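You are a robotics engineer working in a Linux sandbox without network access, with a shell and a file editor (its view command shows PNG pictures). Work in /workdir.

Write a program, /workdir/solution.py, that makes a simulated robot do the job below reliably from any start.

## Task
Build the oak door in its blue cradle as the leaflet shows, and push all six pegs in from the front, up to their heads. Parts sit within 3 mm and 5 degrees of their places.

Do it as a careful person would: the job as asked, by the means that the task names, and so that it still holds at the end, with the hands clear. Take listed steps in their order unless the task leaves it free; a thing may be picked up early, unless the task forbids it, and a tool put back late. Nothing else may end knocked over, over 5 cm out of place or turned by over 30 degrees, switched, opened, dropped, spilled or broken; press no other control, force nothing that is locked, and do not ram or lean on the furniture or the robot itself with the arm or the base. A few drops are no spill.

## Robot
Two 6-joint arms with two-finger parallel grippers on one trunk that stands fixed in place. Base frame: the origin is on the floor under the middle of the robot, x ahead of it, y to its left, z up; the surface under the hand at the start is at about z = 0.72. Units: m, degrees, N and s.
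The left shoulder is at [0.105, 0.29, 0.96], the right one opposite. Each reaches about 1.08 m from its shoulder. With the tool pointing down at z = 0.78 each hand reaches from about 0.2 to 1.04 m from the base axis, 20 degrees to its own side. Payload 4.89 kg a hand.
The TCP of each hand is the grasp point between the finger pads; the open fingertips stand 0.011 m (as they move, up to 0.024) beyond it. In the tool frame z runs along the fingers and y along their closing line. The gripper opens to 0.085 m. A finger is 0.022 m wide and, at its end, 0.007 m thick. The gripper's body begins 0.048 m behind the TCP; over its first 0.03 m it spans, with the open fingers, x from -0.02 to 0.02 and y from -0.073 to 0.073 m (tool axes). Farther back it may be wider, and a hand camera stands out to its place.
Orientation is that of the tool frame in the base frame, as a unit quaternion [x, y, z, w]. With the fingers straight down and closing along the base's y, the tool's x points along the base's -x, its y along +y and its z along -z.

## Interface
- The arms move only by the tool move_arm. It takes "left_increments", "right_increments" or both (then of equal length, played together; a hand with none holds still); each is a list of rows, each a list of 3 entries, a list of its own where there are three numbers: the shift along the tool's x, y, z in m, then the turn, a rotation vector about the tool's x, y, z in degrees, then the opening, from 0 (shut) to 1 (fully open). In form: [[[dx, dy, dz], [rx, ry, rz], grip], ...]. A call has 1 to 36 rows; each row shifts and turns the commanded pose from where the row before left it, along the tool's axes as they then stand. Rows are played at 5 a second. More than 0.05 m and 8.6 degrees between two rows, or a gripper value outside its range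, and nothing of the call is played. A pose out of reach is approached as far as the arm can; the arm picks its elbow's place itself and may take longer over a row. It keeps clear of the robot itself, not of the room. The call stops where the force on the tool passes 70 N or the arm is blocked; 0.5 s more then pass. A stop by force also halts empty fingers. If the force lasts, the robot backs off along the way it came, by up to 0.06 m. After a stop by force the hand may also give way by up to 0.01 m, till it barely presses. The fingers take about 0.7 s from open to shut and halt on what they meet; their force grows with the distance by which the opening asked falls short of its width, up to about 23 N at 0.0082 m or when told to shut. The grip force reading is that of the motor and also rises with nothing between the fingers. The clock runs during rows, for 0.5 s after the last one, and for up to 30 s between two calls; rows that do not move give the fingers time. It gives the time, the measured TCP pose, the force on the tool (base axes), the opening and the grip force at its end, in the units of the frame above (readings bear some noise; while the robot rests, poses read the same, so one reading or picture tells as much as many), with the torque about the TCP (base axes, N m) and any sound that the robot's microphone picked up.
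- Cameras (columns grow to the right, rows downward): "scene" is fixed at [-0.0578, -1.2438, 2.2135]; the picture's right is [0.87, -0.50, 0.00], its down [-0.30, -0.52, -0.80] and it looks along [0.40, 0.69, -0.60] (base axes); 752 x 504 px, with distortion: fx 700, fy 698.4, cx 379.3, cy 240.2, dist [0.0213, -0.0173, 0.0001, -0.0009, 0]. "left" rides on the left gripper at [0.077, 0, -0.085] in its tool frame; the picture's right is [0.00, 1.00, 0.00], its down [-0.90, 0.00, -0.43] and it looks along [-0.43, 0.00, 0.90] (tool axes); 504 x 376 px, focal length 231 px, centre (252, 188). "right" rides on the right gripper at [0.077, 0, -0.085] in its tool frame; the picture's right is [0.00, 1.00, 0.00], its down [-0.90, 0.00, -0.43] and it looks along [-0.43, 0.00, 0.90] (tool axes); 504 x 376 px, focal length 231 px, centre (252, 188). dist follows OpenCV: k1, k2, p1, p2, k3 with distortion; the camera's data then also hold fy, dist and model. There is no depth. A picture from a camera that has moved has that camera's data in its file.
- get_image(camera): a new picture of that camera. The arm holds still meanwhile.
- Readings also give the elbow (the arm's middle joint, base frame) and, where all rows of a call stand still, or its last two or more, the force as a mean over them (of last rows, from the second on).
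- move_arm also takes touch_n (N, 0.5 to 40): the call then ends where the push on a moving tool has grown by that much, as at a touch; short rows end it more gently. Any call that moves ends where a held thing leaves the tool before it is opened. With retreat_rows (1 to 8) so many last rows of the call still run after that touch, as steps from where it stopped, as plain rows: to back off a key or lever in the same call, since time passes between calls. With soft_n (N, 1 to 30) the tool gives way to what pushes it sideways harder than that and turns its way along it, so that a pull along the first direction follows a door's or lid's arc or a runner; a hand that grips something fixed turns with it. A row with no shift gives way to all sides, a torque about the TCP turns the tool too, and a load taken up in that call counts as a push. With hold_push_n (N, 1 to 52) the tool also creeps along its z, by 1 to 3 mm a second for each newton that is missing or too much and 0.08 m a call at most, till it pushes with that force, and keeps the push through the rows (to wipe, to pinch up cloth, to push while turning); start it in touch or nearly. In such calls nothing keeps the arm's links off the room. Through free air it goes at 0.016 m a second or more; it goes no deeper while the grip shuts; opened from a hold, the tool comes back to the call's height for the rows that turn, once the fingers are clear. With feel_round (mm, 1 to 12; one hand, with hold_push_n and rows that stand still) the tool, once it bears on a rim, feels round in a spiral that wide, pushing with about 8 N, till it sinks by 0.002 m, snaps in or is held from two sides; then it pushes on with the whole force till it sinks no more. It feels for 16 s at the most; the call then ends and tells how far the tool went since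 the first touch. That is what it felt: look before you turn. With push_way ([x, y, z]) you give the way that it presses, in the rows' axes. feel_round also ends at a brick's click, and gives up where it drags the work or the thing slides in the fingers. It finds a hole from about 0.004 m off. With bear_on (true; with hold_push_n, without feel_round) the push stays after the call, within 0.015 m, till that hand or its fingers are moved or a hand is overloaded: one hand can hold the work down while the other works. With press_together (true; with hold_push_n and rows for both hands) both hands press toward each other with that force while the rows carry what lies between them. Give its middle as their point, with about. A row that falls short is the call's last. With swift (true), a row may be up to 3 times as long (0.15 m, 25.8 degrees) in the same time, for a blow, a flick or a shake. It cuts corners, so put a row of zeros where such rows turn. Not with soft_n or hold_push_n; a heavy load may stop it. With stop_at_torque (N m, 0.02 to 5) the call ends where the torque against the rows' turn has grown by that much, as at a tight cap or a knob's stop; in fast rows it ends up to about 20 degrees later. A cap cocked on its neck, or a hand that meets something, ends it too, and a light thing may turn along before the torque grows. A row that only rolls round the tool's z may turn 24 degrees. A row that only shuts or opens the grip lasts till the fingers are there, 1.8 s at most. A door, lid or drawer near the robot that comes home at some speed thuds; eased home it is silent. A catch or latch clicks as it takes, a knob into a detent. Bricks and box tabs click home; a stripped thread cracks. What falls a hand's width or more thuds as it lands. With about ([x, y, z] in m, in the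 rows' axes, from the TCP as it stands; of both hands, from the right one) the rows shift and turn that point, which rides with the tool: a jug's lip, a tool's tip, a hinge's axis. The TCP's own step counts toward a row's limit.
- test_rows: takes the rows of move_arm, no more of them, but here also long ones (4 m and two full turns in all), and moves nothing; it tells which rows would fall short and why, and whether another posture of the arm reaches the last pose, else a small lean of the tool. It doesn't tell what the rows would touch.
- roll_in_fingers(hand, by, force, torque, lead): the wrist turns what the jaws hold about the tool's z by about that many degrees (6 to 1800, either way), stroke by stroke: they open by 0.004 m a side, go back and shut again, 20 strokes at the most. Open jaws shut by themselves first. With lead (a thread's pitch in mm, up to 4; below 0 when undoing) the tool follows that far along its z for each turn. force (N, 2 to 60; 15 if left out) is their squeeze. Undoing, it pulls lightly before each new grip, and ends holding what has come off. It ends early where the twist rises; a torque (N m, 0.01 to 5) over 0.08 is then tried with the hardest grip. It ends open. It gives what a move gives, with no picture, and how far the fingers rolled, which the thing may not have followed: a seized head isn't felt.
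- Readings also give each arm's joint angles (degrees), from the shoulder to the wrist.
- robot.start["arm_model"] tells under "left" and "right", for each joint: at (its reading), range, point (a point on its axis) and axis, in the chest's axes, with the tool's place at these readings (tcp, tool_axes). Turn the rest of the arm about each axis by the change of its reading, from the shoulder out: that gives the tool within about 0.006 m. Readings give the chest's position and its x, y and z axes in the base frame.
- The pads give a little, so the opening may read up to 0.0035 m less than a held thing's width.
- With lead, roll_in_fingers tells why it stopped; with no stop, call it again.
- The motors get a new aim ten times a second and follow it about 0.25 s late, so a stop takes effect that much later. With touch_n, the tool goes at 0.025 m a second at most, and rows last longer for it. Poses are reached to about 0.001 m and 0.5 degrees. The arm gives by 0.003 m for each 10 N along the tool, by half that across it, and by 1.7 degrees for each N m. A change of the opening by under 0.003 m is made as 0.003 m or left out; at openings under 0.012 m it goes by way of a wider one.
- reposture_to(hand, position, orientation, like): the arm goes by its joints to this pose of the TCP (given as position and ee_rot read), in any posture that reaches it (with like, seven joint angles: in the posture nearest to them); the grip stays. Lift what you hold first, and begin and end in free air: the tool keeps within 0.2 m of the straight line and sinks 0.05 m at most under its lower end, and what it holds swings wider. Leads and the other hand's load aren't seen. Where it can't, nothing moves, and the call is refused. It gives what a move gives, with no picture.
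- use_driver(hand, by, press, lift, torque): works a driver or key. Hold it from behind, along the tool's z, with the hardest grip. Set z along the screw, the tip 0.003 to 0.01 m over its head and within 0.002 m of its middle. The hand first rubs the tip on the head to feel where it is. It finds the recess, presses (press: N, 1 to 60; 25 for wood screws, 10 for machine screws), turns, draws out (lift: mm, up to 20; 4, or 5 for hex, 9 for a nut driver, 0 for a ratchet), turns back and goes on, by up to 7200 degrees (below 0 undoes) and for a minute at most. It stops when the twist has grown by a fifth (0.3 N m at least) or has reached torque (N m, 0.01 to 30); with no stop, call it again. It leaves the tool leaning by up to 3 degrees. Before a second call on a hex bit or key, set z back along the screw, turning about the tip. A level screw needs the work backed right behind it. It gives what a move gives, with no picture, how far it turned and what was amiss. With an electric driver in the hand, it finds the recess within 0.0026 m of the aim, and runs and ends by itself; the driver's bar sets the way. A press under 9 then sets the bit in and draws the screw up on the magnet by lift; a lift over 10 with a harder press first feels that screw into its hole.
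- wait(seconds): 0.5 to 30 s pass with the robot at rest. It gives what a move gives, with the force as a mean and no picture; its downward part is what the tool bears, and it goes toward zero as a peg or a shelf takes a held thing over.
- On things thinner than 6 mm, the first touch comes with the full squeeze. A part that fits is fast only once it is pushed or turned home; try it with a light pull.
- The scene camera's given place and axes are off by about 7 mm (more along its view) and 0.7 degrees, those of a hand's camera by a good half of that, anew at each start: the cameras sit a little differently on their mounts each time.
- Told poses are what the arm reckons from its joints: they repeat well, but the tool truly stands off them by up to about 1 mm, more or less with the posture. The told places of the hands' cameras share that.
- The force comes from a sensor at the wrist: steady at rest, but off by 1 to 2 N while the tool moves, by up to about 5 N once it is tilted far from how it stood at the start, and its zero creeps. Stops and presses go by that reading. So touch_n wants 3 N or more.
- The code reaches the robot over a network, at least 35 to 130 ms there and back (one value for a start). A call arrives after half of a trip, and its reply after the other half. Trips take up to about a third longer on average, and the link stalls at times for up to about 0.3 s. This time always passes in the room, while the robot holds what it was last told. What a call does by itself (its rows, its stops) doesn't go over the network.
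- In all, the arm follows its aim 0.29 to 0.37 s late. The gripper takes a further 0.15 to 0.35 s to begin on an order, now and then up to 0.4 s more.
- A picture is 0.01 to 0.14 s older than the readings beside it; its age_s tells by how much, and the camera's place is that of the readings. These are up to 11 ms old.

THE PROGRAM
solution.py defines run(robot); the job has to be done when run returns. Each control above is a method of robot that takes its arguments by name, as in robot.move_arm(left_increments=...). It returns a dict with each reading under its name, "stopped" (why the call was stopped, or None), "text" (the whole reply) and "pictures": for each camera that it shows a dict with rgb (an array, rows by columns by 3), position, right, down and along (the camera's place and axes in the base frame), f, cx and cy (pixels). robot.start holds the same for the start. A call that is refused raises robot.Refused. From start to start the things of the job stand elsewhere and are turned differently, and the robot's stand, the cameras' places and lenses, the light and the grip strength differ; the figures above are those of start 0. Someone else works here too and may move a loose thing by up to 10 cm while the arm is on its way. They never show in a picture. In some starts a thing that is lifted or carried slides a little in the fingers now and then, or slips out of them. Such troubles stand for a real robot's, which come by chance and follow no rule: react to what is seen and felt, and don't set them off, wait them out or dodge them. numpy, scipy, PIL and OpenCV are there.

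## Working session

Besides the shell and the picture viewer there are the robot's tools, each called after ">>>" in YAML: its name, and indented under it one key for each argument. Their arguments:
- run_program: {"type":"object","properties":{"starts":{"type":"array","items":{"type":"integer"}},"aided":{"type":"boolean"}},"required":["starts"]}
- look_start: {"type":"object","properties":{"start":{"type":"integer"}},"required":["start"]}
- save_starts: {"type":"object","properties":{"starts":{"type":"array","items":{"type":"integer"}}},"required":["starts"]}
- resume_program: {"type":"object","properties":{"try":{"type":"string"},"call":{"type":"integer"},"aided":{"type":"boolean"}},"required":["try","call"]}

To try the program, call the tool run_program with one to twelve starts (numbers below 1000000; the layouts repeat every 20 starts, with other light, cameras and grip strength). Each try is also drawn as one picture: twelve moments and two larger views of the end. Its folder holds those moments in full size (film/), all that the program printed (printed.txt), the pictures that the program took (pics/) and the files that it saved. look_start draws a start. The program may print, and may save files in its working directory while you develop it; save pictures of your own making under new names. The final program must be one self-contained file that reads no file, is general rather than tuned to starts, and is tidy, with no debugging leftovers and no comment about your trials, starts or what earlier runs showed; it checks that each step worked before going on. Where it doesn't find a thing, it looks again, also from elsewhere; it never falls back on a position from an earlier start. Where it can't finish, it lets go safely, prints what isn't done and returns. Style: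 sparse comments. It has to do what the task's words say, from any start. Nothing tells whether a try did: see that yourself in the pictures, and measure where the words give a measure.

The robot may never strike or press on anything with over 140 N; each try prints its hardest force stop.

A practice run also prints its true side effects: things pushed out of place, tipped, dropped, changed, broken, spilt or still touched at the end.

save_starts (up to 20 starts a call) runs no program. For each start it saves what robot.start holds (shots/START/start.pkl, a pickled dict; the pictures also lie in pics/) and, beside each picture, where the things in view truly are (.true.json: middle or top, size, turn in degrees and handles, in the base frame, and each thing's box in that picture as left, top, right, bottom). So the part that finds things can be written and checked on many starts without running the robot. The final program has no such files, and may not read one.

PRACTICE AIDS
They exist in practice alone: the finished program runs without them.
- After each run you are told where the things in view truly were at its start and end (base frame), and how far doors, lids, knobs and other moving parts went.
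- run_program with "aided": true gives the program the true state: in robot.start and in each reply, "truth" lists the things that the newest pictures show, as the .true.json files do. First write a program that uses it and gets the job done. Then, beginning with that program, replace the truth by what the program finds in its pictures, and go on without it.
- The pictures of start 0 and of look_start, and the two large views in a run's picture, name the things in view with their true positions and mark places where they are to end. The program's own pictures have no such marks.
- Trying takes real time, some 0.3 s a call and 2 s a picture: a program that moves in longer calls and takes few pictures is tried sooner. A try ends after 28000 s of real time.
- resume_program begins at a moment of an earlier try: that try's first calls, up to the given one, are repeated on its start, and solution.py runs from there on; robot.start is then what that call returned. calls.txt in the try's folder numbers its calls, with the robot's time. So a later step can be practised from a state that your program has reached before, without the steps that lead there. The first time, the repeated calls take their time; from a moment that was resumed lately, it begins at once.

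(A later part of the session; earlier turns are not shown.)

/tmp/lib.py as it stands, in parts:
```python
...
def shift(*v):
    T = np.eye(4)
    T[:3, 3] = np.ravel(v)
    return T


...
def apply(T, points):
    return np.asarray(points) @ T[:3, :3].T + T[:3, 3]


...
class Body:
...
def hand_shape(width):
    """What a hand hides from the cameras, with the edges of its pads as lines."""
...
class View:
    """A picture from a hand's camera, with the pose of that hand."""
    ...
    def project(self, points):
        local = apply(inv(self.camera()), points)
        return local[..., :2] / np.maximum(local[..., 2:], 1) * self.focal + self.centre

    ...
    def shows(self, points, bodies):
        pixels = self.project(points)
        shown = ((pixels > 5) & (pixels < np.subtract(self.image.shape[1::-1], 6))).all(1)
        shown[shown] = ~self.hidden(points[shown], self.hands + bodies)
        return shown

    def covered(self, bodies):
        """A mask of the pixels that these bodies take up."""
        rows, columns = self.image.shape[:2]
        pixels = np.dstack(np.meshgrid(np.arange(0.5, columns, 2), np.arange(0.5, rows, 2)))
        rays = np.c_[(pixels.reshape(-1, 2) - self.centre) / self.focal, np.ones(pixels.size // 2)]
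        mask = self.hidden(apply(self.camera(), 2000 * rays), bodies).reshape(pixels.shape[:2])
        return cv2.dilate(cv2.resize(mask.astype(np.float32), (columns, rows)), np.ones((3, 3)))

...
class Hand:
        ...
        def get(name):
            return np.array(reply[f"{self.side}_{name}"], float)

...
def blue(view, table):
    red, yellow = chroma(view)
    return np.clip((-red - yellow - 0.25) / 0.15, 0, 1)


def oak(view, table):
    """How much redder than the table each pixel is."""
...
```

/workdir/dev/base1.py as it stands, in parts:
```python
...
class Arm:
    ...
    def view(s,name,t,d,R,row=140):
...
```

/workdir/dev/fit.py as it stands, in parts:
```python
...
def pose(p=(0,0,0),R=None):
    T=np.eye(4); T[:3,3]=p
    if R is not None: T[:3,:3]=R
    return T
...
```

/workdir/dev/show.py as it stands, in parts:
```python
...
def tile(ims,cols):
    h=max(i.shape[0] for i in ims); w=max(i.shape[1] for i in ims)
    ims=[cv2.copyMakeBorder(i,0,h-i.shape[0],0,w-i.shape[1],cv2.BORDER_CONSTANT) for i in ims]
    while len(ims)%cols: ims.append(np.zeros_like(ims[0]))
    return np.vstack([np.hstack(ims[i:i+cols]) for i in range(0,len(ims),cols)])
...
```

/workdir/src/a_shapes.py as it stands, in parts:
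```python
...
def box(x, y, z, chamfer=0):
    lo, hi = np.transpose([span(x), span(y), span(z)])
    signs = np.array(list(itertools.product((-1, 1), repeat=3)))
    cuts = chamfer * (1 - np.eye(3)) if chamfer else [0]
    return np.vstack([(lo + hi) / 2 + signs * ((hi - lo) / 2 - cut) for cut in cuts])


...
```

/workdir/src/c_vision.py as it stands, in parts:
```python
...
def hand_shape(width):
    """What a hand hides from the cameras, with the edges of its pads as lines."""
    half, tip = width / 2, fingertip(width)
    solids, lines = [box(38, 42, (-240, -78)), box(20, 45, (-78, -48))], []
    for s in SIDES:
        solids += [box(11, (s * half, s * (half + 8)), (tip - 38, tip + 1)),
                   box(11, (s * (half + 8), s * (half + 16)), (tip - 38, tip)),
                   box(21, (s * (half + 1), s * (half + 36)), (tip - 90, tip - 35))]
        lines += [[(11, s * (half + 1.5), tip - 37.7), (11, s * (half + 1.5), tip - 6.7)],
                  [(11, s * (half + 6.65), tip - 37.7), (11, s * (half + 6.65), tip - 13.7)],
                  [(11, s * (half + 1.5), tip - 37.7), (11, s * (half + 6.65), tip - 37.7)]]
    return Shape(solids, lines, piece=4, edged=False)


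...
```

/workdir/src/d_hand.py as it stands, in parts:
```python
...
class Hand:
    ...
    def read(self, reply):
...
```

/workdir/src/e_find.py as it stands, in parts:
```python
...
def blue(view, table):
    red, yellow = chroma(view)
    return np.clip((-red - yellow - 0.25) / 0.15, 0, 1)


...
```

View /workdir/v/a.png

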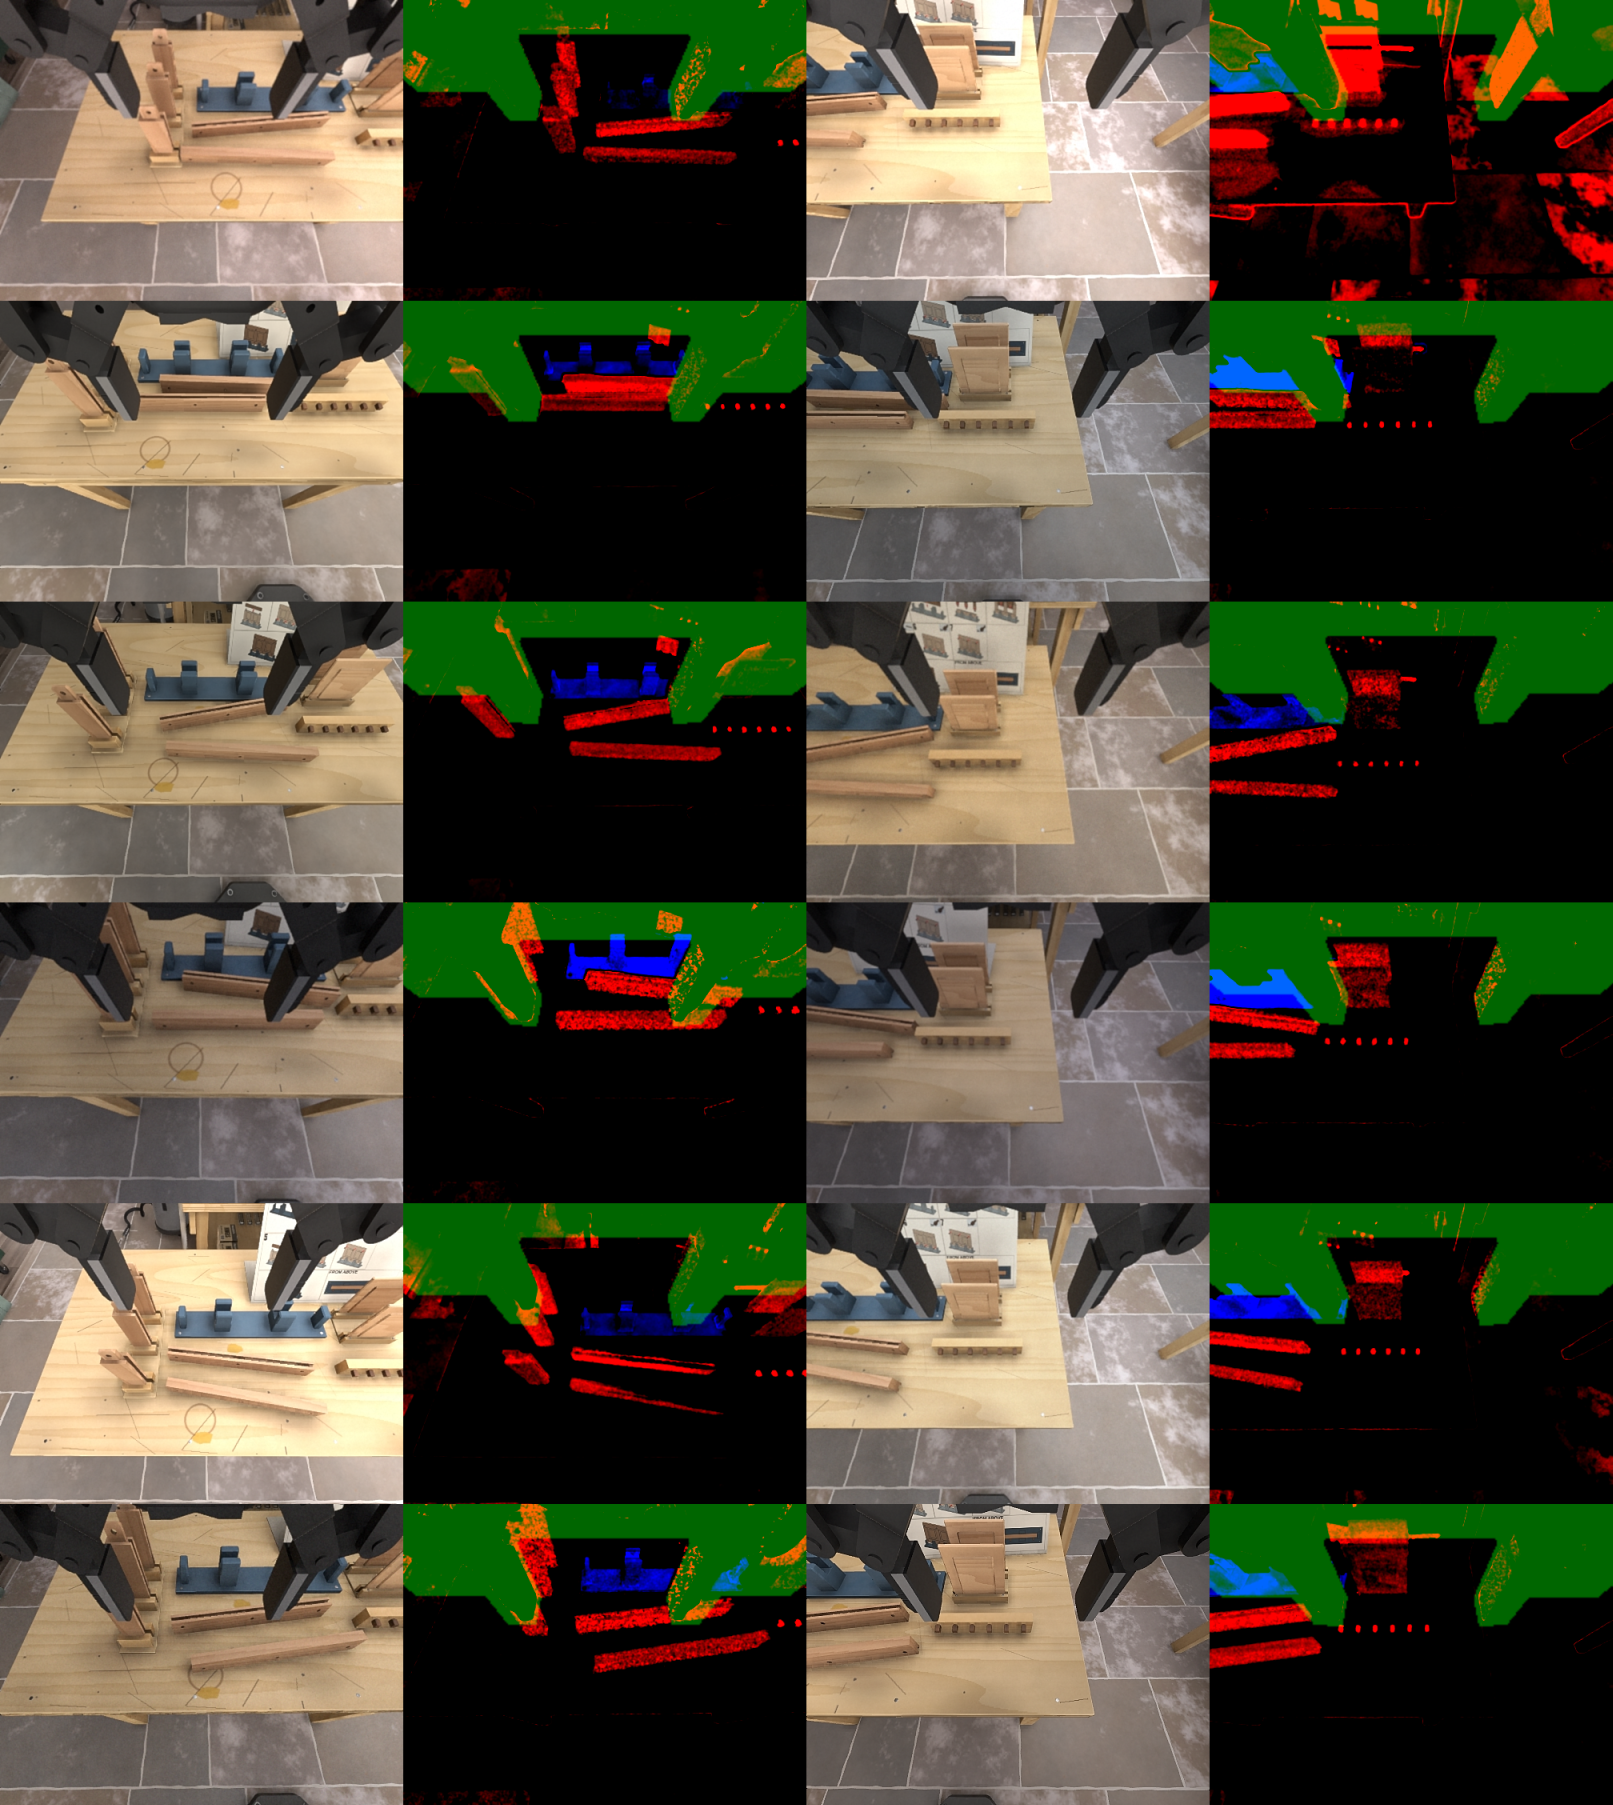

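```bash
cd /workdir && sed -i 's/(-red - yellow - 0.25) \/ 0.15/(-red - yellow - 0.08) \/ 0.1/' src/e_find.py && python3 - <<'E'
s=open('/workdir/src/c_vision.py').read()
s=s.replace('''                   box(21, (s * (half + 1), s * (half + 36)), (tip - 90, tip - 35))]''','''                   np.r_[box(21, (s * (half + 1), s * (half + 30)), (tip - 50, tip - 37)),
                         box(21, (s * 10, s * 72), (tip - 95, tip - 85))]]''')
open('/workdir/src/c_vision.py','w').write(s)
E
cat > dev/mk.sh <<'E'
cd /workdir; cat src/a_shapes.py src/b_arm.py src/c_vision.py src/d_hand.py src/e_find.py > /tmp/lib.py
E
sh dev/mk.sh; python3 dev/t1.py | cut -c1-70; cat /tmp/lib.py dev/collect.py > solution.py
```

```text
0 [(0.23, array([ -4., -10.,   0.,   0.,   0.,   0.]))] 0.38 [ 632.2  
1 [(0.32, array([2., 4., 0., 0., 0., 0.]))] 0.34 [ 640.8  222.7 1083.6
2 [(0.34, array([10.,  4.,  0.,  0.,  0.,  0.]))] 0.35 [ 613.   437.8 
3 [(0.19, array([16., 62.,  0.,  0.,  0., -5.]))] 0.35 [541.7 360.2 99
4 [(0.32, array([ 4., -2.,  0.,  0.,  0.,  0.]))] 0.34 [ 560.5   10.7 
5 [(0.33, array([-2., -4.,  0.,  0.,  0.,  0.]))] 0.35 [ 520.2  539.4 
6 [(0.19, array([18.,  0.,  0.,  0.,  0., -5.]))] 0.37 [ 581.2  366.8 
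7 [(0.27, array([-4., 22.,  0.,  0.,  0.,  0.]))] 0.34 [ 573.6  389.2 
8 [(0.27, array([ 8., 10.,  0.,  0.,  0.,  0.]))] 0.34 [ 531.9  403.6 
9 [(0.25, array([0., 6., 0., 0., 0., 0.]))] 0.34 [ 485.3  402.6 1043.6
10 [(0.29, array([10., 48.,  0.,  0.,  0.,  0.]))] 0.34 [ 501.   250.6
11 [(0.33, array([2., 0., 0., 0., 0., 0.]))] 0.35 [ 697.3  401.7 1017.
12 [(0.21, array([ 0., -6.,  0.,  0.,  0.,  0.]))] 0.37 [ 590.8  548.9
13 [(0.22, array([4., 2., 0., 0., 0., 0.]))] 0.36 [660.7 255.9 998.1] 
14 [(0.22, array([20.,  2.,  0.,  0.,  0.,  0.]))] 0.36 [ 501.2  374.2
15 [(0.26, array([6., 4., 0., 0., 0., 0.]))] 0.36 [ 509.   234.5 1084.
16 [(0.31, array([2., 0., 0., 0., 0., 0.]))] 0.37 [514.  224.1 999.6] 
17 [(0.2, array([-2.,  0.,  0.,  0.,  0.,  0.]))] 0.37 [ 524.6  351.1 
18 [(0.23, array([-4., -2.,  0.,  0.,  0.,  0.]))] 0.4 [ 552.6  433.6 
19 [(0.25, array([16.,  6.,  0.,  0.,  0.,  5.]))] 0.37 [ 505.8  241.4
```

>>> run_program:
  starts: [0,4]

```text
start 0: the program ran to its end; ended at 30 s after 18 calls; force stops 0; side effects: none; picture: runs/006_start0/film.png
truly, at the start (base frame, m): grooved door stile middle [0.76, 0.354, 0.742], turned -92.0 degrees; grooved door stile middle [0.683, 0.317, 0.742], turned -91.0 degrees; end door rail middle [0.71, 0.64, 0.823], turned -90.0 degrees; centre door rail middle [0.91, 0.64, 0.823], turned -90.0 degrees; end door rail middle [0.81, 0.64, 0.823], turned -90.0 degrees; raised door panel middle [0.84, 0.03, 0.798], turned -90.0 degrees; raised door panel middle [0.92, 0.03, 0.798], turned -90.0 degrees; square headed peg middle [0.741, 0.115, 0.753], turned -90.0 degrees; square headed peg middle [0.741, 0.077, 0.753], turned -90.0 degrees; square headed peg middle [0.741, 0.039, 0.753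], turned -90.0 degrees; square headed peg middle [0.741, 0.001, 0.753], turned -90.0 degrees; square headed peg middle [0.741, -0.037, 0.753], turned -90.0 degrees; square headed peg middle [0.741, -0.075, 0.753], turned -90.0 degrees
truly, at the end (base frame, m): grooved door stile middle [0.76, 0.354, 0.742], turned -92.0 degrees; grooved door stile middle [0.683, 0.317, 0.742], turned -91.0 degrees; end door rail middle [0.71, 0.64, 0.823], turned -90.0 degrees; centre door rail middle [0.91, 0.64, 0.823], turned -90.0 degrees; end door rail middle [0.81, 0.64, 0.823], turned -90.0 degrees; raised door panel middle [0.84, 0.03, 0.798], turned -90.0 degrees; raised door panel middle [0.92, 0.03, 0.798], turned -90.0 degrees; square headed peg middle [0.741, 0.115, 0.753], turned -90.0 degrees; square headed peg middle [0.741, 0.077, 0.753], turned -90.0 degrees; square headed peg middle [0.741, 0.039, 0.753], turned -90.0 degrees; square headed peg middle [0.741, 0.001, 0.753], turned -90.0 degrees; square headed peg middle [0.741, -0.037, 0.753], turned -90.0 degrees; square headed peg middle [0.741, -0.075, 0.753], turned -90.0 degrees
0.23194711 [886. 340. 720.   0.   0.   0.]
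left (-70, 230, 60) 15 0 0 [-0.42  0.56  0.12  0.03  0.07 -0.23]
left (-90, 130, 40) 0 0 0 [-0.03 -0.1  -0.44 -0.23  0.23  0.07]
left (-80, 0, 30) 0 0 0 [ 0.34  0.06 -0.49  0.07 -0.08 -0.05]
left (-70, -60, 30) 0 0 0 [ 0.14  0.64 -0.58  0.21  0.2  -0.08]
right (-70, -300, 50) 0 0 0 [ 0.19 -0.3   0.3  -0.19  0.04  0.1 ]
right (-90, -200, 30) 0 0 0 [-0.18  0.18  0.7  -0.12  0.11 -0.21]
right (-90, -280, 30) 0 0 0 [-0.11 -0.75 -0.14 -0.04 -0.14  0.18]
right (-70, -90, 30) 0 0 60 [0.21 0.37 0.33 0.03 0.1  0.08]

start 4: the program ran to its end; ended at 29 s after 18 calls; force stops 0; side effects: none; picture: runs/006_start4/film.png
truly, at the start (base frame, m): grooved door stile middle [0.767, -0.119, 0.742], turned -91.0 degrees; grooved door stile middle [0.677, -0.142, 0.742], turned -85.0 degrees; end door rail middle [0.71, 0.14, 0.823], turned -90.0 degrees; centre door rail middle [0.91, 0.14, 0.823], turned -90.0 degrees; end door rail middle [0.81, 0.14, 0.823], turned -90.0 degrees; raised door panel middle [0.84, -0.47, 0.798], turned -90.0 degrees; raised door panel middle [0.92, -0.47, 0.798], turned -90.0 degrees; square headed peg middle [0.741, -0.385, 0.753], turned -90.0 degrees; square headed peg middle [0.741, -0.423, 0.753], turned -90.0 degrees; square headed peg middle [0.741, -0.461, 0.753], turned -90.0 degrees; square headed peg middle [0.741, -0.499, 0.753], turned -90.0 degrees; square headed peg middle [0.741, -0.537, 0.753], turned -90.0 degrees; square headed peg middle [0.741, -0.575, 0.753], turned -90.0 degrees
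truly, at the end (base frame, m): grooved door stile middle [0.767, -0.119, 0.742], turned -91.0 degrees; grooved door stile middle [0.677, -0.142, 0.742], turned -85.0 degrees; end door rail middle [0.71, 0.14, 0.823], turned -90.0 degrees; centre door rail middle [0.91, 0.14, 0.823], turned -90.0 degrees; end door rail middle [0.81, 0.14, 0.823], turned -90.0 degrees; raised door panel middle [0.84, -0.47, 0.798], turned -90.0 degrees; raised door panel middle [0.92, -0.47, 0.798], turned -90.0 degrees; square headed peg middle [0.741, -0.385, 0.753], turned -90.0 degrees; square headed peg middle [0.741, -0.423, 0.753], turned -90.0 degrees; square headed peg middle [0.741, -0.461, 0.753], turned -90.0 degrees; square headed peg middle [0.741, -0.499, 0.753], turned -90.0 degrees; square headed peg middle [0.741, -0.537, 0.753], turned -90.0 degrees; square headed peg middle [0.741, -0.575, 0.753], turned -90.0 degrees
0.3235278 [ 894. -152.  720.    0.    0.    0.]
left (-70, 230, 60) 0 0 0 [ 0.36  0.34  0.36 -0.01  0.24 -0.18]
left (-90, 130, 40) 0 0 0 [ 0.38 -0.55 -0.48  0.01 -0.17  0.08]
left (-80, 0, 30) 0 -8 60 [ 0.25  0.04 -0.22 -0.01  0.23  0.11]
left (-70, -60, 30) -30 0 60 [-0.28  0.04 -0.78  0.19 -0.2  -0.06]
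right (-70, -300, 50) 0 0 0 [ 0.5   0.33 -0.02  0.33  0.05  0.03]
right (-90, -200, 30) 0 0 0 [ 0.02 -0.93 -0.41 -0.15  0.11 -0.12]
right (-90, -280, 30) 0 0 0 [ 0.07  0.02 -0.67 -0.21  0.09  0.18]
right (-70, -90, 30) 0 0 0 [ 0.01 -0.21  0.35  0.08  0.22  0.04]
```

```bash
cd /workdir && cat > dev/ld.py <<'E'
exec(open('/tmp/lib.py').read())
import pickle,time,sys,glob,json
sys.path.insert(0,'/workdir/dev'); from show import tile
np.set_printoptions(suppress=True,linewidth=200,precision=2)
OFF={0:(0,0),1:(-50,-250),15:(-50,-250),2:(-50,-50),11:(-50,-50),3:(0,-100),4:(0,-500),5:(-150,50),13:(0,-200),19:(0,-200),**{k:(-50,-150) for k in (6,10,16,17)}}
def trueC(k):
    o=OFF.get(k%20,(0,0)); return shift(890+o[0],350+o[1],720)
def load(path):
    D=pickle.load(open(path,'rb')); mounts={}; views=[]
    for d in D:
        m=mounts.setdefault(d['side'],Body(None,d['mount']))
        views.append(View(dict(rgb=d['rgb'],f=d['f'],cx=d['c'][0]+.5,cy=d['c'][1]+.5),m,[Body(hand_shape(d.get('w',(85,85))[i]),p) for i,p in enumerate(d['hands'])]))
    return views,mounts
def draw(view,bodies,sc=2,crop=(0,0,504,300),scene=None):
    im=cv2.resize(view.image.astype(np.uint8)[:,:,::-1],None,fx=sc,fy=sc,interpolation=cv2.INTER_CUBIC)
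    for b in bodies:
        P=apply(b.pose,b.shape.points); D=b.shape.steps@b.pose[:3,:3].T
        ok=view.shows(P,scene or bodies) if b is not view.hand else np.ones(len(P),bool)
        a,c=[(view.project(P[ok]+q*.3*D[ok])+.5)*sc-.5 for q in (-1,1)]
        for p,q in zip(a,c): cv2.line(im,tuple((p*16).astype(int)),tuple((q*16).astype(int)),(0,255,0),1,cv2.LINE_AA,4)
    return cv2.rotate(im[int(crop[1]*sc):int(crop[3]*sc),int(crop[0]*sc):int(crop[2]*sc)],cv2.ROTATE_180)
E
cat > dev/t3.py <<'E'
exec(open('/workdir/dev/ld.py').read())
k=int(sys.argv[1]); views,m=load(sorted(glob.glob(f'/workdir/runs/*_start{k}/survey.pkl'))[-1]); ims=[]
for v in views[2:]:
    mk=np.dstack([blue(v,trueC(k)),v.covered(v.hands)*.4,oak(v,trueC(k))])*255
    ims+=[cv2.rotate(x.astype(np.uint8)[:290],cv2.ROTATE_180) for x in (v.image[:,:,::-1],mk)]
cv2.imwrite('/workdir/v/a.png',cv2.resize(tile(ims,4),None,fx=.9,fy=.9,interpolation=cv2.INTER_AREA))
E
python3 dev/t3.py 0
```

```text
(no output)
```

View /workdir/v/a.png

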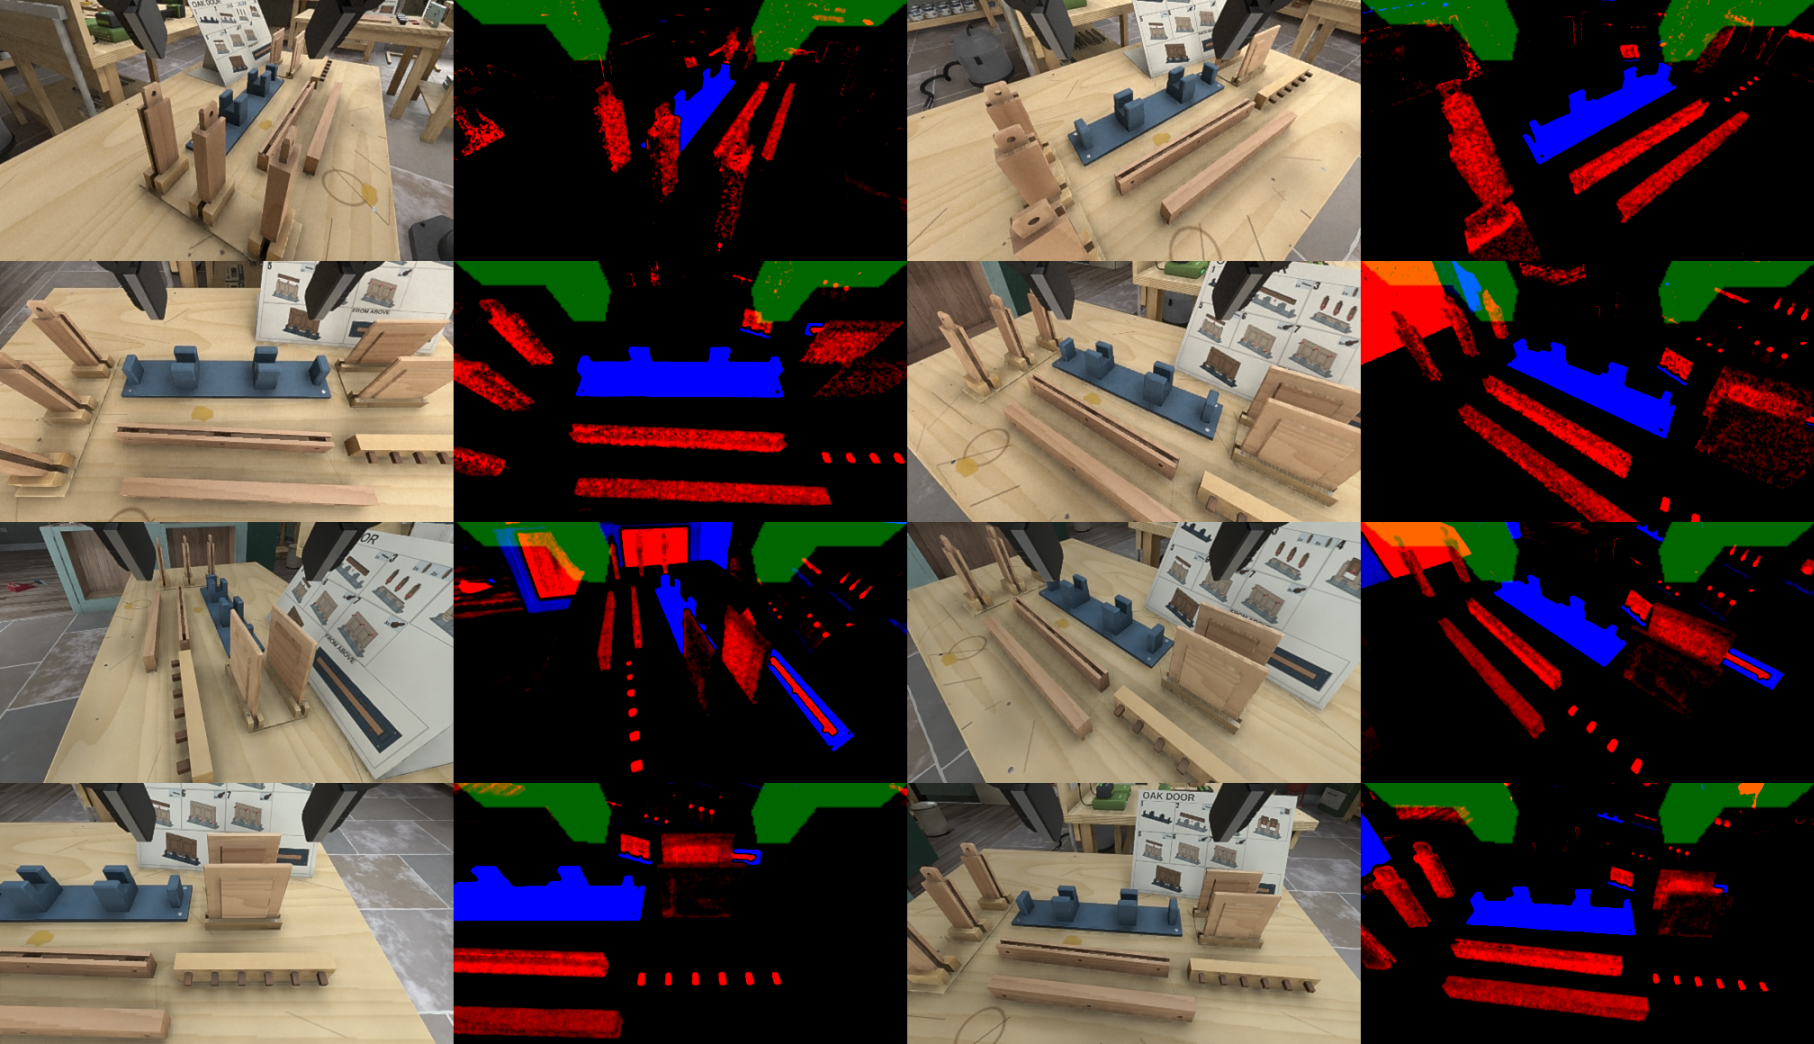

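>>> run_program:
  starts: [2,12,3,14,5,13,1]

```text
start 2: the program ran to its end; ended at 29 s after 18 calls; force stops 0; side effects: none; picture: runs/007_start2/film.png
truly, at the start (base frame, m): grooved door stile middle [0.716, 0.345, 0.742], turned -97.0 degrees; grooved door stile middle [0.625, 0.341, 0.742], turned -100.0 degrees; end door rail middle [0.66, 0.59, 0.823], turned -90.0 degrees; centre door rail middle [0.86, 0.59, 0.823], turned -90.0 degrees; end door rail middle [0.76, 0.59, 0.823], turned -90.0 degrees; raised door panel middle [0.79, -0.02, 0.798], turned -90.0 degrees; raised door panel middle [0.87, -0.02, 0.798], turned -90.0 degrees; square headed peg middle [0.691, 0.065, 0.753], turned -90.0 degrees; square headed peg middle [0.691, 0.027, 0.753], turned -90.0 degrees; square headed peg middle [0.691, -0.011, 0.753], turned -90.0 degrees; square headed peg middle [0.691, -0.049, 0.753], turned -90.0 degrees; square headed peg middle [0.691, -0.087, 0.753], turned -90.0 degrees; square headed peg middle [0.691, -0.125, 0.753], turned -90.0 degrees
truly, at the end (base frame, m): grooved door stile middle [0.716, 0.345, 0.742], turned -97.0 degrees; grooved door stile middle [0.625, 0.341, 0.742], turned -100.0 degrees; end door rail middle [0.66, 0.59, 0.823], turned -90.0 degrees; centre door rail middle [0.86, 0.59, 0.823], turned -90.0 degrees; end door rail middle [0.76, 0.59, 0.823], turned -90.0 degrees; raised door panel middle [0.79, -0.02, 0.798], turned -90.0 degrees; raised door panel middle [0.87, -0.02, 0.798], turned -90.0 degrees; square headed peg middle [0.691, 0.065, 0.753], turned -90.0 degrees; square headed peg middle [0.691, 0.027, 0.753], turned -90.0 degrees; square headed peg middle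 [0.691, -0.011, 0.753], turned -90.0 degrees; square headed peg middle [0.691, -0.049, 0.753], turned -90.0 degrees; square headed peg middle [0.691, -0.087, 0.753], turned -90.0 degrees; square headed peg middle [0.691, -0.125, 0.753], turned -90.0 degrees
0.34348646 [850. 304. 720.   0.   0.   0.]
left (-70, 230, 60) 0 0 0 [ 0.5  -0.49  0.34  0.03 -0.16 -0.16]
left (-90, 130, 40) 0 0 0 [ 0.6  -0.45  0.53  0.07  0.23  0.12]
left (-80, 0, 30) 0 0 0 [-0.07  0.28 -0.18 -0.08 -0.19 -0.06]
left (-70, -60, 30) 0 0 0 [ 0.03  0.35 -0.45 -0.01  0.03 -0.08]
right (-70, -300, 50) 0 0 0 [-0.18 -0.37  0.22  0.2   0.31 -0.  ]
right (-90, -200, 30) 0 0 0 [-0.42  0.42  0.07 -0.06  0.21  0.03]
right (-90, -280, 30) 0 0 0 [ 0.43 -0.4  -0.24  0.   -0.16  0.15]
right (-70, -90, 30) 0 0 0 [ 0.22  0.19 -0.26 -0.09 -0.06 -0.14]

start 12: the program ran to its end; ended at 28 s after 18 calls; force stops 0; side effects: none; picture: runs/007_start12/film.png
truly, at the start (base frame, m): grooved door stile middle [0.788, 0.396, 0.742], turned -84.0 degrees; grooved door stile middle [0.697, 0.42, 0.742], turned -92.0 degrees; end door rail middle [0.71, 0.64, 0.823], turned -90.0 degrees; centre door rail middle [0.91, 0.64, 0.823], turned -90.0 degrees; end door rail middle [0.81, 0.64, 0.823], turned -90.0 degrees; raised door panel middle [0.84, 0.03, 0.798], turned -90.0 degrees; raised door panel middle [0.92, 0.03, 0.798], turned -90.0 degrees; square headed peg middle [0.741, 0.115, 0.753], turned -90.0 degrees; square headed peg middle [0.741, 0.077, 0.753], turned -90.0 degrees; square headed peg middle [0.741, 0.039, 0.753], turned -90.0 degrees; square headed peg middle [0.741, 0.001, 0.753], turned -90.0 degrees; square headed peg middle [0.741, -0.037, 0.753], turned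 -90.0 degrees; square headed peg middle [0.741, -0.075, 0.753], turned -90.0 degrees
truly, at the end (base frame, m): grooved door stile middle [0.788, 0.396, 0.742], turned -84.0 degrees; grooved door stile middle [0.697, 0.42, 0.742], turned -92.0 degrees; end door rail middle [0.71, 0.64, 0.823], turned -90.0 degrees; centre door rail middle [0.91, 0.64, 0.823], turned -90.0 degrees; end door rail middle [0.81, 0.64, 0.823], turned -90.0 degrees; raised door panel middle [0.84, 0.03, 0.798], turned -90.0 degrees; raised door panel middle [0.92, 0.03, 0.798], turned -90.0 degrees; square headed peg middle [0.741, 0.115, 0.753], turned -90.0 degrees; square headed peg middle [0.741, 0.077, 0.753], turned -90.0 degrees; square headed peg middle [0.741, 0.039, 0.753], turned -90.0 degrees; square headed peg middle [0.741, 0.001, 0.753], turned -90.0 degrees; square headed peg middle [0.741, -0.037, 0.753], turned -90.0 degrees; square headed peg middle [0.741, -0.075, 0.753], turned -90.0 degrees
0.2094727 [890. 344. 720.   0.   0.   0.]
left (-70, 230, 60) 15 0 0 [ 0.47 -0.09 -0.16 -0.12 -0.09 -0.17]
left (-90, 130, 40) 0 0 0 [ 0.37 -0.17 -0.13 -0.04  0.11  0.14]
left (-80, 0, 30) 0 0 0 [ 0.71 -0.57  0.38 -0.26  0.24 -0.04]
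left (-70, -60, 30) 0 0 0 [ 0.02  0.27 -0.18  0.07  0.13  0.  ]
right (-70, -300, 50) 0 0 0 [-0.03  0.37 -0.01  0.15  0.16  0.07]
right (-90, -200, 30) 0 0 0 [-0.36 -0.19 -0.03  0.06  0.04  0.08]
right (-90, -280, 30) 0 0 0 [ 0.02 -0.29  0.28 -0.27 -0.27 -0.05]
right (-70, -90, 30) 0 0 60 [-0.22 -0.21 -0.02  0.04 -0.05 -0.08]

start 3: the program ran to its end; ended at 29 s after 18 calls; force stops 0; side effects: none; picture: runs/007_start3/film.png
truly, at the start (base frame, m): grooved door stile middle [0.799, 0.225, 0.742], turned -98.0 degrees; grooved door stile middle [0.707, 0.282, 0.742], turned -89.0 degrees; end door rail middle [0.71, 0.54, 0.823], turned -90.0 degrees; centre door rail middle [0.91, 0.54, 0.823], turned -90.0 degrees; end door rail middle [0.81, 0.54, 0.823], turned -90.0 degrees; raised door panel middle [0.84, -0.07, 0.798], turned -90.0 degrees; raised door panel middle [0.92, -0.07, 0.798], turned -90.0 degrees; square headed peg middle [0.741, 0.015, 0.753], turned -90.0 degrees; square headed peg middle [0.741, -0.023, 0.753], turned -90.0 degrees; square headed peg middle [0.741, -0.061, 0.753], turned -90.0 degrees; square headed peg middle [0.741, -0.099, 0.753], turned -90.0 degrees; square headed peg middle [0.741, -0.137, 0.753], turned -90.0 degrees; square headed peg middle [0.741, -0.175, 0.753], turned -90.0 degrees
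truly, at the end (base frame, m): grooved door stile middle [0.799, 0.225, 0.742], turned -98.0 degrees; grooved door stile middle [0.707, 0.282, 0.742], turned -89.0 degrees; end door rail middle [0.71, 0.54, 0.823], turned -90.0 degrees; centre door rail middle [0.91, 0.54, 0.823], turned -90.0 degrees; end door rail middle [0.81, 0.54, 0.823], turned -90.0 degrees; raised door panel middle [0.84, -0.07, 0.798], turned -90.0 degrees; raised door panel middle [0.92, -0.07, 0.798], turned -90.0 degrees; square headed peg middle [0.741, 0.015, 0.753], turned -90.0 degrees; square headed peg middle [0.741, -0.023, 0.753], turned -90.0 degrees; square headed peg middle [0.741, -0.061, 0.753], turned -90.0 degrees; square headed peg middle [0.741, -0.099, 0.753], turned -90.0 degrees; square headed peg middle [0.741, -0.137, 0.753], turned -90.0 degrees; square headed peg middle [0.741, -0.175, 0.753], turned -90.0 degrees
0.19456589 [906. 312. 720.   0.   0.  -5.]
left (-70, 230, 60) 15 0 0 [-0.19  0.18 -0.34 -0.03  0.   -0.05]
left (-90, 130, 40) 0 0 0 [-0.21 -0.17 -0.59  0.02  0.04  0.06]
left (-80, 0, 30) 0 0 0 [-0.45  0.   -0.09 -0.09  0.07 -0.02]
left (-70, -60, 30) 0 0 0 [ 0.02 -0.2  -0.09 -0.16 -0.23  0.11]
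right (-70, -300, 50) 0 0 0 [-0.26 -0.13 -0.36  0.08  0.02 -0.12]
right (-90, -200, 30) 0 0 0 [-0.38 -0.26 -0.22 -0.15 -0.02 -0.06]
right (-90, -280, 30) 0 0 0 [ 0.16 -0.31  0.06 -0.07 -0.   -0.02]
right (-70, -90, 30) 0 0 60 [-0.07  0.29  0.02  0.09  0.35 -0.13]

start 14: the program ran to its end; ended at 29 s after 18 calls; force stops 0; side effects: none; picture: runs/007_start14/film.png
truly, at the start (base frame, m): grooved door stile middle [0.751, 0.393, 0.742], turned -91.0 degrees; grooved door stile middle [0.812, 0.309, 0.742], turned -93.0 degrees; end door rail middle [0.71, 0.64, 0.823], turned -90.0 degrees; centre door rail middle [0.91, 0.64, 0.823], turned -90.0 degrees; end door rail middle [0.81, 0.64, 0.823], turned -90.0 degrees; raised door panel middle [0.84, 0.03, 0.798], turned -90.0 degrees; raised door panel middle [0.92, 0.03, 0.798], turned -90.0 degrees; square headed peg middle [0.741, 0.115, 0.753], turned -90.0 degrees; square headed peg middle [0.741, 0.077, 0.753], turned -90.0 degrees; square headed peg middle [0.741, 0.039, 0.753], turned -90.0 degrees; square headed peg middle [0.741, 0.001, 0.753], turned -90.0 degrees; square headed peg middle [0.741, -0.037, 0.753], turned -90.0 degrees; square headed peg middle [0.741, -0.075, 0.753], turned -90.0 degrees
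truly, at the end (base frame, m): grooved door stile middle [0.751, 0.393, 0.742], turned -91.0 degrees; grooved door stile middle [0.812, 0.309, 0.742], turned -93.0 degrees; end door rail middle [0.71, 0.64, 0.823], turned -90.0 degrees; centre door rail middle [0.91, 0.64, 0.823], turned -90.0 degrees; end door rail middle [0.81, 0.64, 0.823], turned -90.0 degrees; raised door panel middle [0.84, 0.03, 0.798], turned -90.0 degrees; raised door panel middle [0.92, 0.03, 0.798], turned -90.0 degrees; square headed peg middle [0.741, 0.115, 0.753], turned -90.0 degrees; square headed peg middle [0.741, 0.077, 0.753], turned -90.0 degrees; square headed peg middle [0.741, 0.039, 0.753], turned -90.0 degrees; square headed peg middle [0.741, 0.001, 0.753], turned -90.0 degrees; square headed peg middle [0.741, -0.037, 0.753], turned -90.0 degrees; square headed peg middle [0.741, -0.075, 0.753], turned -90.0 degrees; door leaflet middle [1.053, 0.111, 0.853], turned -89.0 degrees
0.22450152 [910. 352. 720.   0.   0.   0.]
left (-70, 230, 60) 15 0 0 [ 0.5   0.36  0.03 -0.05  0.1  -0.05]
left (-90, 130, 40) 0 0 0 [ 0.03 -0.05  0.03  0.01 -0.24  0.09]
left (-80, 0, 30) 0 0 0 [ 0.16  0.28  0.23 -0.04  0.06 -0.37]
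left (-70, -60, 30) 0 0 0 [ 0.   -0.01  0.05 -0.03  0.03 -0.04]
right (-70, -300, 50) 0 0 0 [-0.1   0.95  0.44 -0.03  0.13 -0.15]
right (-90, -200, 30) 0 0 0 [ 0.   -0.21  0.15  0.08  0.07  0.06]
right (-90, -280, 30) 0 0 0 [-0.13 -0.12  0.36  0.   -0.22 -0.12]
right (-70, -90, 30) 15 0 0 [-0.22  0.21 -0.2  -0.03  0.07 -0.07]

start 5: the program ran to its end; ended at 29 s after 18 calls; force stops 0; side effects: none; picture: runs/007_start5/film.png
truly, at the start (base frame, m): grooved door stile middle [0.617, 0.467, 0.742], turned -91.0 degrees; grooved door stile middle [0.525, 0.415, 0.742], turned -75.0 degrees; end door rail middle [0.56, 0.69, 0.823], turned -90.0 degrees; centre door rail middle [0.76, 0.69, 0.823], turned -90.0 degrees; end door rail middle [0.66, 0.69, 0.823], turned -90.0 degrees; raised door panel middle [0.69, 0.08, 0.798], turned -90.0 degrees; raised door panel middle [0.77, 0.08, 0.798], turned -90.0 degrees; square headed peg middle [0.591, 0.165, 0.753], turned -90.0 degrees; square headed peg middle [0.591, 0.127, 0.753], turned -90.0 degrees; square headed peg middle [0.591, 0.089, 0.753], turned -90.0 degrees; square headed peg middle [0.591, 0.051, 0.753], turned -90.0 degrees; square headed peg middle [0.591, 0.013, 0.753], turned -90.0 degrees; square headed peg middle [0.591, -0.025, 0.753], turned -90.0 degrees
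truly, at the end (base frame, m): grooved door stile middle [0.617, 0.467, 0.742], turned -91.0 degrees; grooved door stile middle [0.525, 0.415, 0.742], turned -75.0 degrees; end door rail middle [0.56, 0.69, 0.823], turned -90.0 degrees; centre door rail middle [0.76, 0.69, 0.823], turned -90.0 degrees; end door rail middle [0.66, 0.69, 0.823], turned -90.0 degrees; raised door panel middle [0.69, 0.08, 0.798], turned -90.0 degrees; raised door panel middle [0.77, 0.08, 0.798], turned -90.0 degrees; square headed peg middle [0.591, 0.165, 0.753], turned -90.0 degrees; square headed peg middle [0.591, 0.127, 0.753], turned -90.0 degrees; square headed peg middle [0.591, 0.089, 0.753], turned -90.0 degrees; square headed peg middle [0.591, 0.051, 0.753], turned -90.0 degrees; square headed peg middle [0.591, 0.013, 0.753], turned -90.0 degrees; square headed peg middle [0.591, -0.025, 0.753], turned -90.0 degrees
0.33167964 [738. 396. 720.   0.   0.   0.]
left (-70, 230, 60) 0 0 0 [-0.22  0.08 -0.51 -0.25 -0.03  0.05]
left (-90, 130, 40) 0 0 0 [ 0.01 -0.36 -0.02 -0.01 -0.17 -0.05]
left (-80, 0, 30) 0 0 0 [-0.08 -0.04 -0.33 -0.17 -0.02 -0.01]
left (-70, -60, 30) 0 0 0 [ 0.41  0.43 -0.27  0.33  0.16  0.02]
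right (-70, -300, 50) 0 0 0 [ 0.03 -0.57  0.68  0.06  0.12 -0.1 ]
right (-90, -200, 30) 0 0 0 [ 0.02 -0.09 -0.37  0.1  -0.14  0.07]
right (-90, -280, 30) 0 0 0 [-0.13  0.19 -0.1   0.23  0.23 -0.04]
right (-70, -90, 30) 0 0 0 [-0.27 -0.29 -0.95 -0.17  0.24 -0.03]

start 13: the program ran to its end; ended at 28 s after 18 calls; force stops 0; side effects: none; picture: runs/007_start13/film.png
truly, at the start (base frame, m): grooved door stile middle [0.802, 0.097, 0.742], turned -88.0 degrees; grooved door stile middle [0.658, 0.15, 0.742], turned -113.0 degrees; end door rail middle [0.71, 0.44, 0.823], turned -90.0 degrees; centre door rail middle [0.91, 0.44, 0.823], turned -90.0 degrees; end door rail middle [0.81, 0.44, 0.823], turned -90.0 degrees; raised door panel middle [0.84, -0.17, 0.798], turned -90.0 degrees; raised door panel middle [0.92, -0.17, 0.798], turned -90.0 degrees; square headed peg middle [0.741, -0.085, 0.753], turned -90.0 degrees; square headed peg middle [0.741, -0.123, 0.753], turned -90.0 degrees; square headed peg middle [0.741, -0.161, 0.753], turned -90.0 degrees; square headed peg middle [0.741, -0.199, 0.753], turned -90.0 degrees; square headed peg middle [0.741, -0.237, 0.753], turned -90.0 degrees; square headed peg middle [0.741, -0.275, 0.753], turned -90.0 degrees
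truly, at the end (base frame, m): grooved door stile middle [0.802, 0.097, 0.742], turned -88.0 degrees; grooved door stile middle [0.658, 0.15, 0.742], turned -113.0 degrees; end door rail middle [0.71, 0.44, 0.823], turned -90.0 degrees; centre door rail middle [0.91, 0.44, 0.823], turned -90.0 degrees; end door rail middle [0.81, 0.44, 0.823], turned -90.0 degrees; raised door panel middle [0.84, -0.17, 0.798], turned -90.0 degrees; raised door panel middle [0.92, -0.17, 0.798], turned -90.0 degrees; square headed peg middle [0.741, -0.085, 0.753], turned -90.0 degrees; square headed peg middle [0.741, -0.123, 0.753], turned -90.0 degrees; square headed peg middle [0.741, -0.161, 0.753], turned -90.0 degrees; square headed peg middle [0.741, -0.199, 0.753], turned -90.0 degrees; square headed peg middle [0.741, -0.237, 0.753], turned -90.0 degrees; square headed peg middle [0.741, -0.275, 0.753], turned -90.0 degrees
0.22441255 [894. 152. 720.   0.   0.   0.]
left (-70, 230, 60) 0 0 0 [ 0.21 -0.29 -0.71 -0.18 -0.11 -0.16]
left (-90, 130, 40) 0 0 0 [ 0.11 -0.07  0.13 -0.06 -0.08 -0.01]
left (-80, 0, 30) 0 0 0 [ 0.85  0.14  0.93 -0.12  0.06  0.02]
left (-70, -60, 30) 0 0 0 [ 0.44 -0.39 -0.16  0.12 -0.04  0.1 ]
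right (-70, -300, 50) 0 0 0 [ 0.84 -0.39  0.78 -0.15  0.24  0.21]
right (-90, -200, 30) 0 0 0 [ 0.09 -0.76 -0.96  0.18 -0.15  0.13]
right (-90, -280, 30) 0 0 0 [ 0.2   0.16  0.39 -0.11  0.22 -0.12]
right (-70, -90, 30) 0 0 0 [ 0.39 -0.63 -0.16  0.   -0.02  0.01]

start 1: the program ran to its end; ended at 29 s after 18 calls; force stops 0; side effects: none; picture: runs/007_start1/film.png
truly, at the start (base frame, m): grooved door stile middle [0.738, 0.156, 0.742], turned -104.0 degrees; grooved door stile middle [0.619, 0.093, 0.742], turned -101.0 degrees; end door rail middle [0.66, 0.39, 0.823], turned -90.0 degrees; centre door rail middle [0.86, 0.39, 0.823], turned -90.0 degrees; end door rail middle [0.76, 0.39, 0.823], turned -90.0 degrees; raised door panel middle [0.79, -0.22, 0.798], turned -90.0 degrees; raised door panel middle [0.87, -0.22, 0.798], turned -90.0 degrees; square headed peg middle [0.691, -0.135, 0.753], turned -90.0 degrees; square headed peg middle [0.691, -0.173, 0.753], turned -90.0 degrees; square headed peg middle [0.691, -0.211, 0.753], turned -90.0 degrees; square headed peg middle [0.691, -0.249, 0.753], turned -90.0 degrees; square headed peg middle [0.691, -0.287, 0.753], turned -90.0 degrees; square headed peg middle [0.691, -0.325, 0.753], turned -90.0 degrees
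truly, at the end (base frame, m): grooved door stile middle [0.738, 0.156, 0.742], turned -104.0 degrees; grooved door stile middle [0.619, 0.093, 0.742], turned -101.0 degrees; end door rail middle [0.66, 0.39, 0.823], turned -90.0 degrees; centre door rail middle [0.86, 0.39, 0.823], turned -90.0 degrees; end door rail middle [0.76, 0.39, 0.823], turned -90.0 degrees; raised door panel middle [0.79, -0.22, 0.798], turned -90.0 degrees; raised door panel middle [0.87, -0.22, 0.798], turned -90.0 degrees; square headed peg middle [0.691, -0.135, 0.753], turned -90.0 degrees; square headed peg middle [0.691, -0.173, 0.753], turned -90.0 degrees; square headed peg middle [0.691, -0.211, 0.753], turned -90.0 degrees; square headed peg middle [0.691, -0.249, 0.753], turned -90.0 degrees; square headed peg middle [0.691, -0.287, 0.753], turned -90.0 degrees; square headed peg middle [0.691, -0.325, 0.753], turned -90.0 degrees
0.32115677 [842. 104. 720.   0.   0.   0.]
left (-70, 230, 60) 0 0 0 [ 0.28  0.37 -0.02  0.18  0.2   0.12]
left (-90, 130, 40) 0 0 0 [-0.13 -0.3  -0.62 -0.06 -0.18 -0.12]
left (-80, 0, 30) 0 0 0 [-0.25  0.02  0.31 -0.03 -0.14  0.24]
left (-70, -60, 30) 0 0 0 [-0.62 -0.65  0.1   0.14  0.36 -0.13]
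right (-70, -300, 50) 0 0 0 [ 0.    0.18  0.32 -0.    0.1  -0.04]
right (-90, -200, 30) 0 0 0 [ 0.65  0.12 -0.05 -0.08 -0.02 -0.09]
right (-90, -280, 30) 0 0 0 [ 0.17  0.1  -0.59 -0.26 -0.27 -0.23]
right (-70, -90, 30) 0 0 0 [-0.23  0.28  0.13  0.4   0.1   0.24]
```

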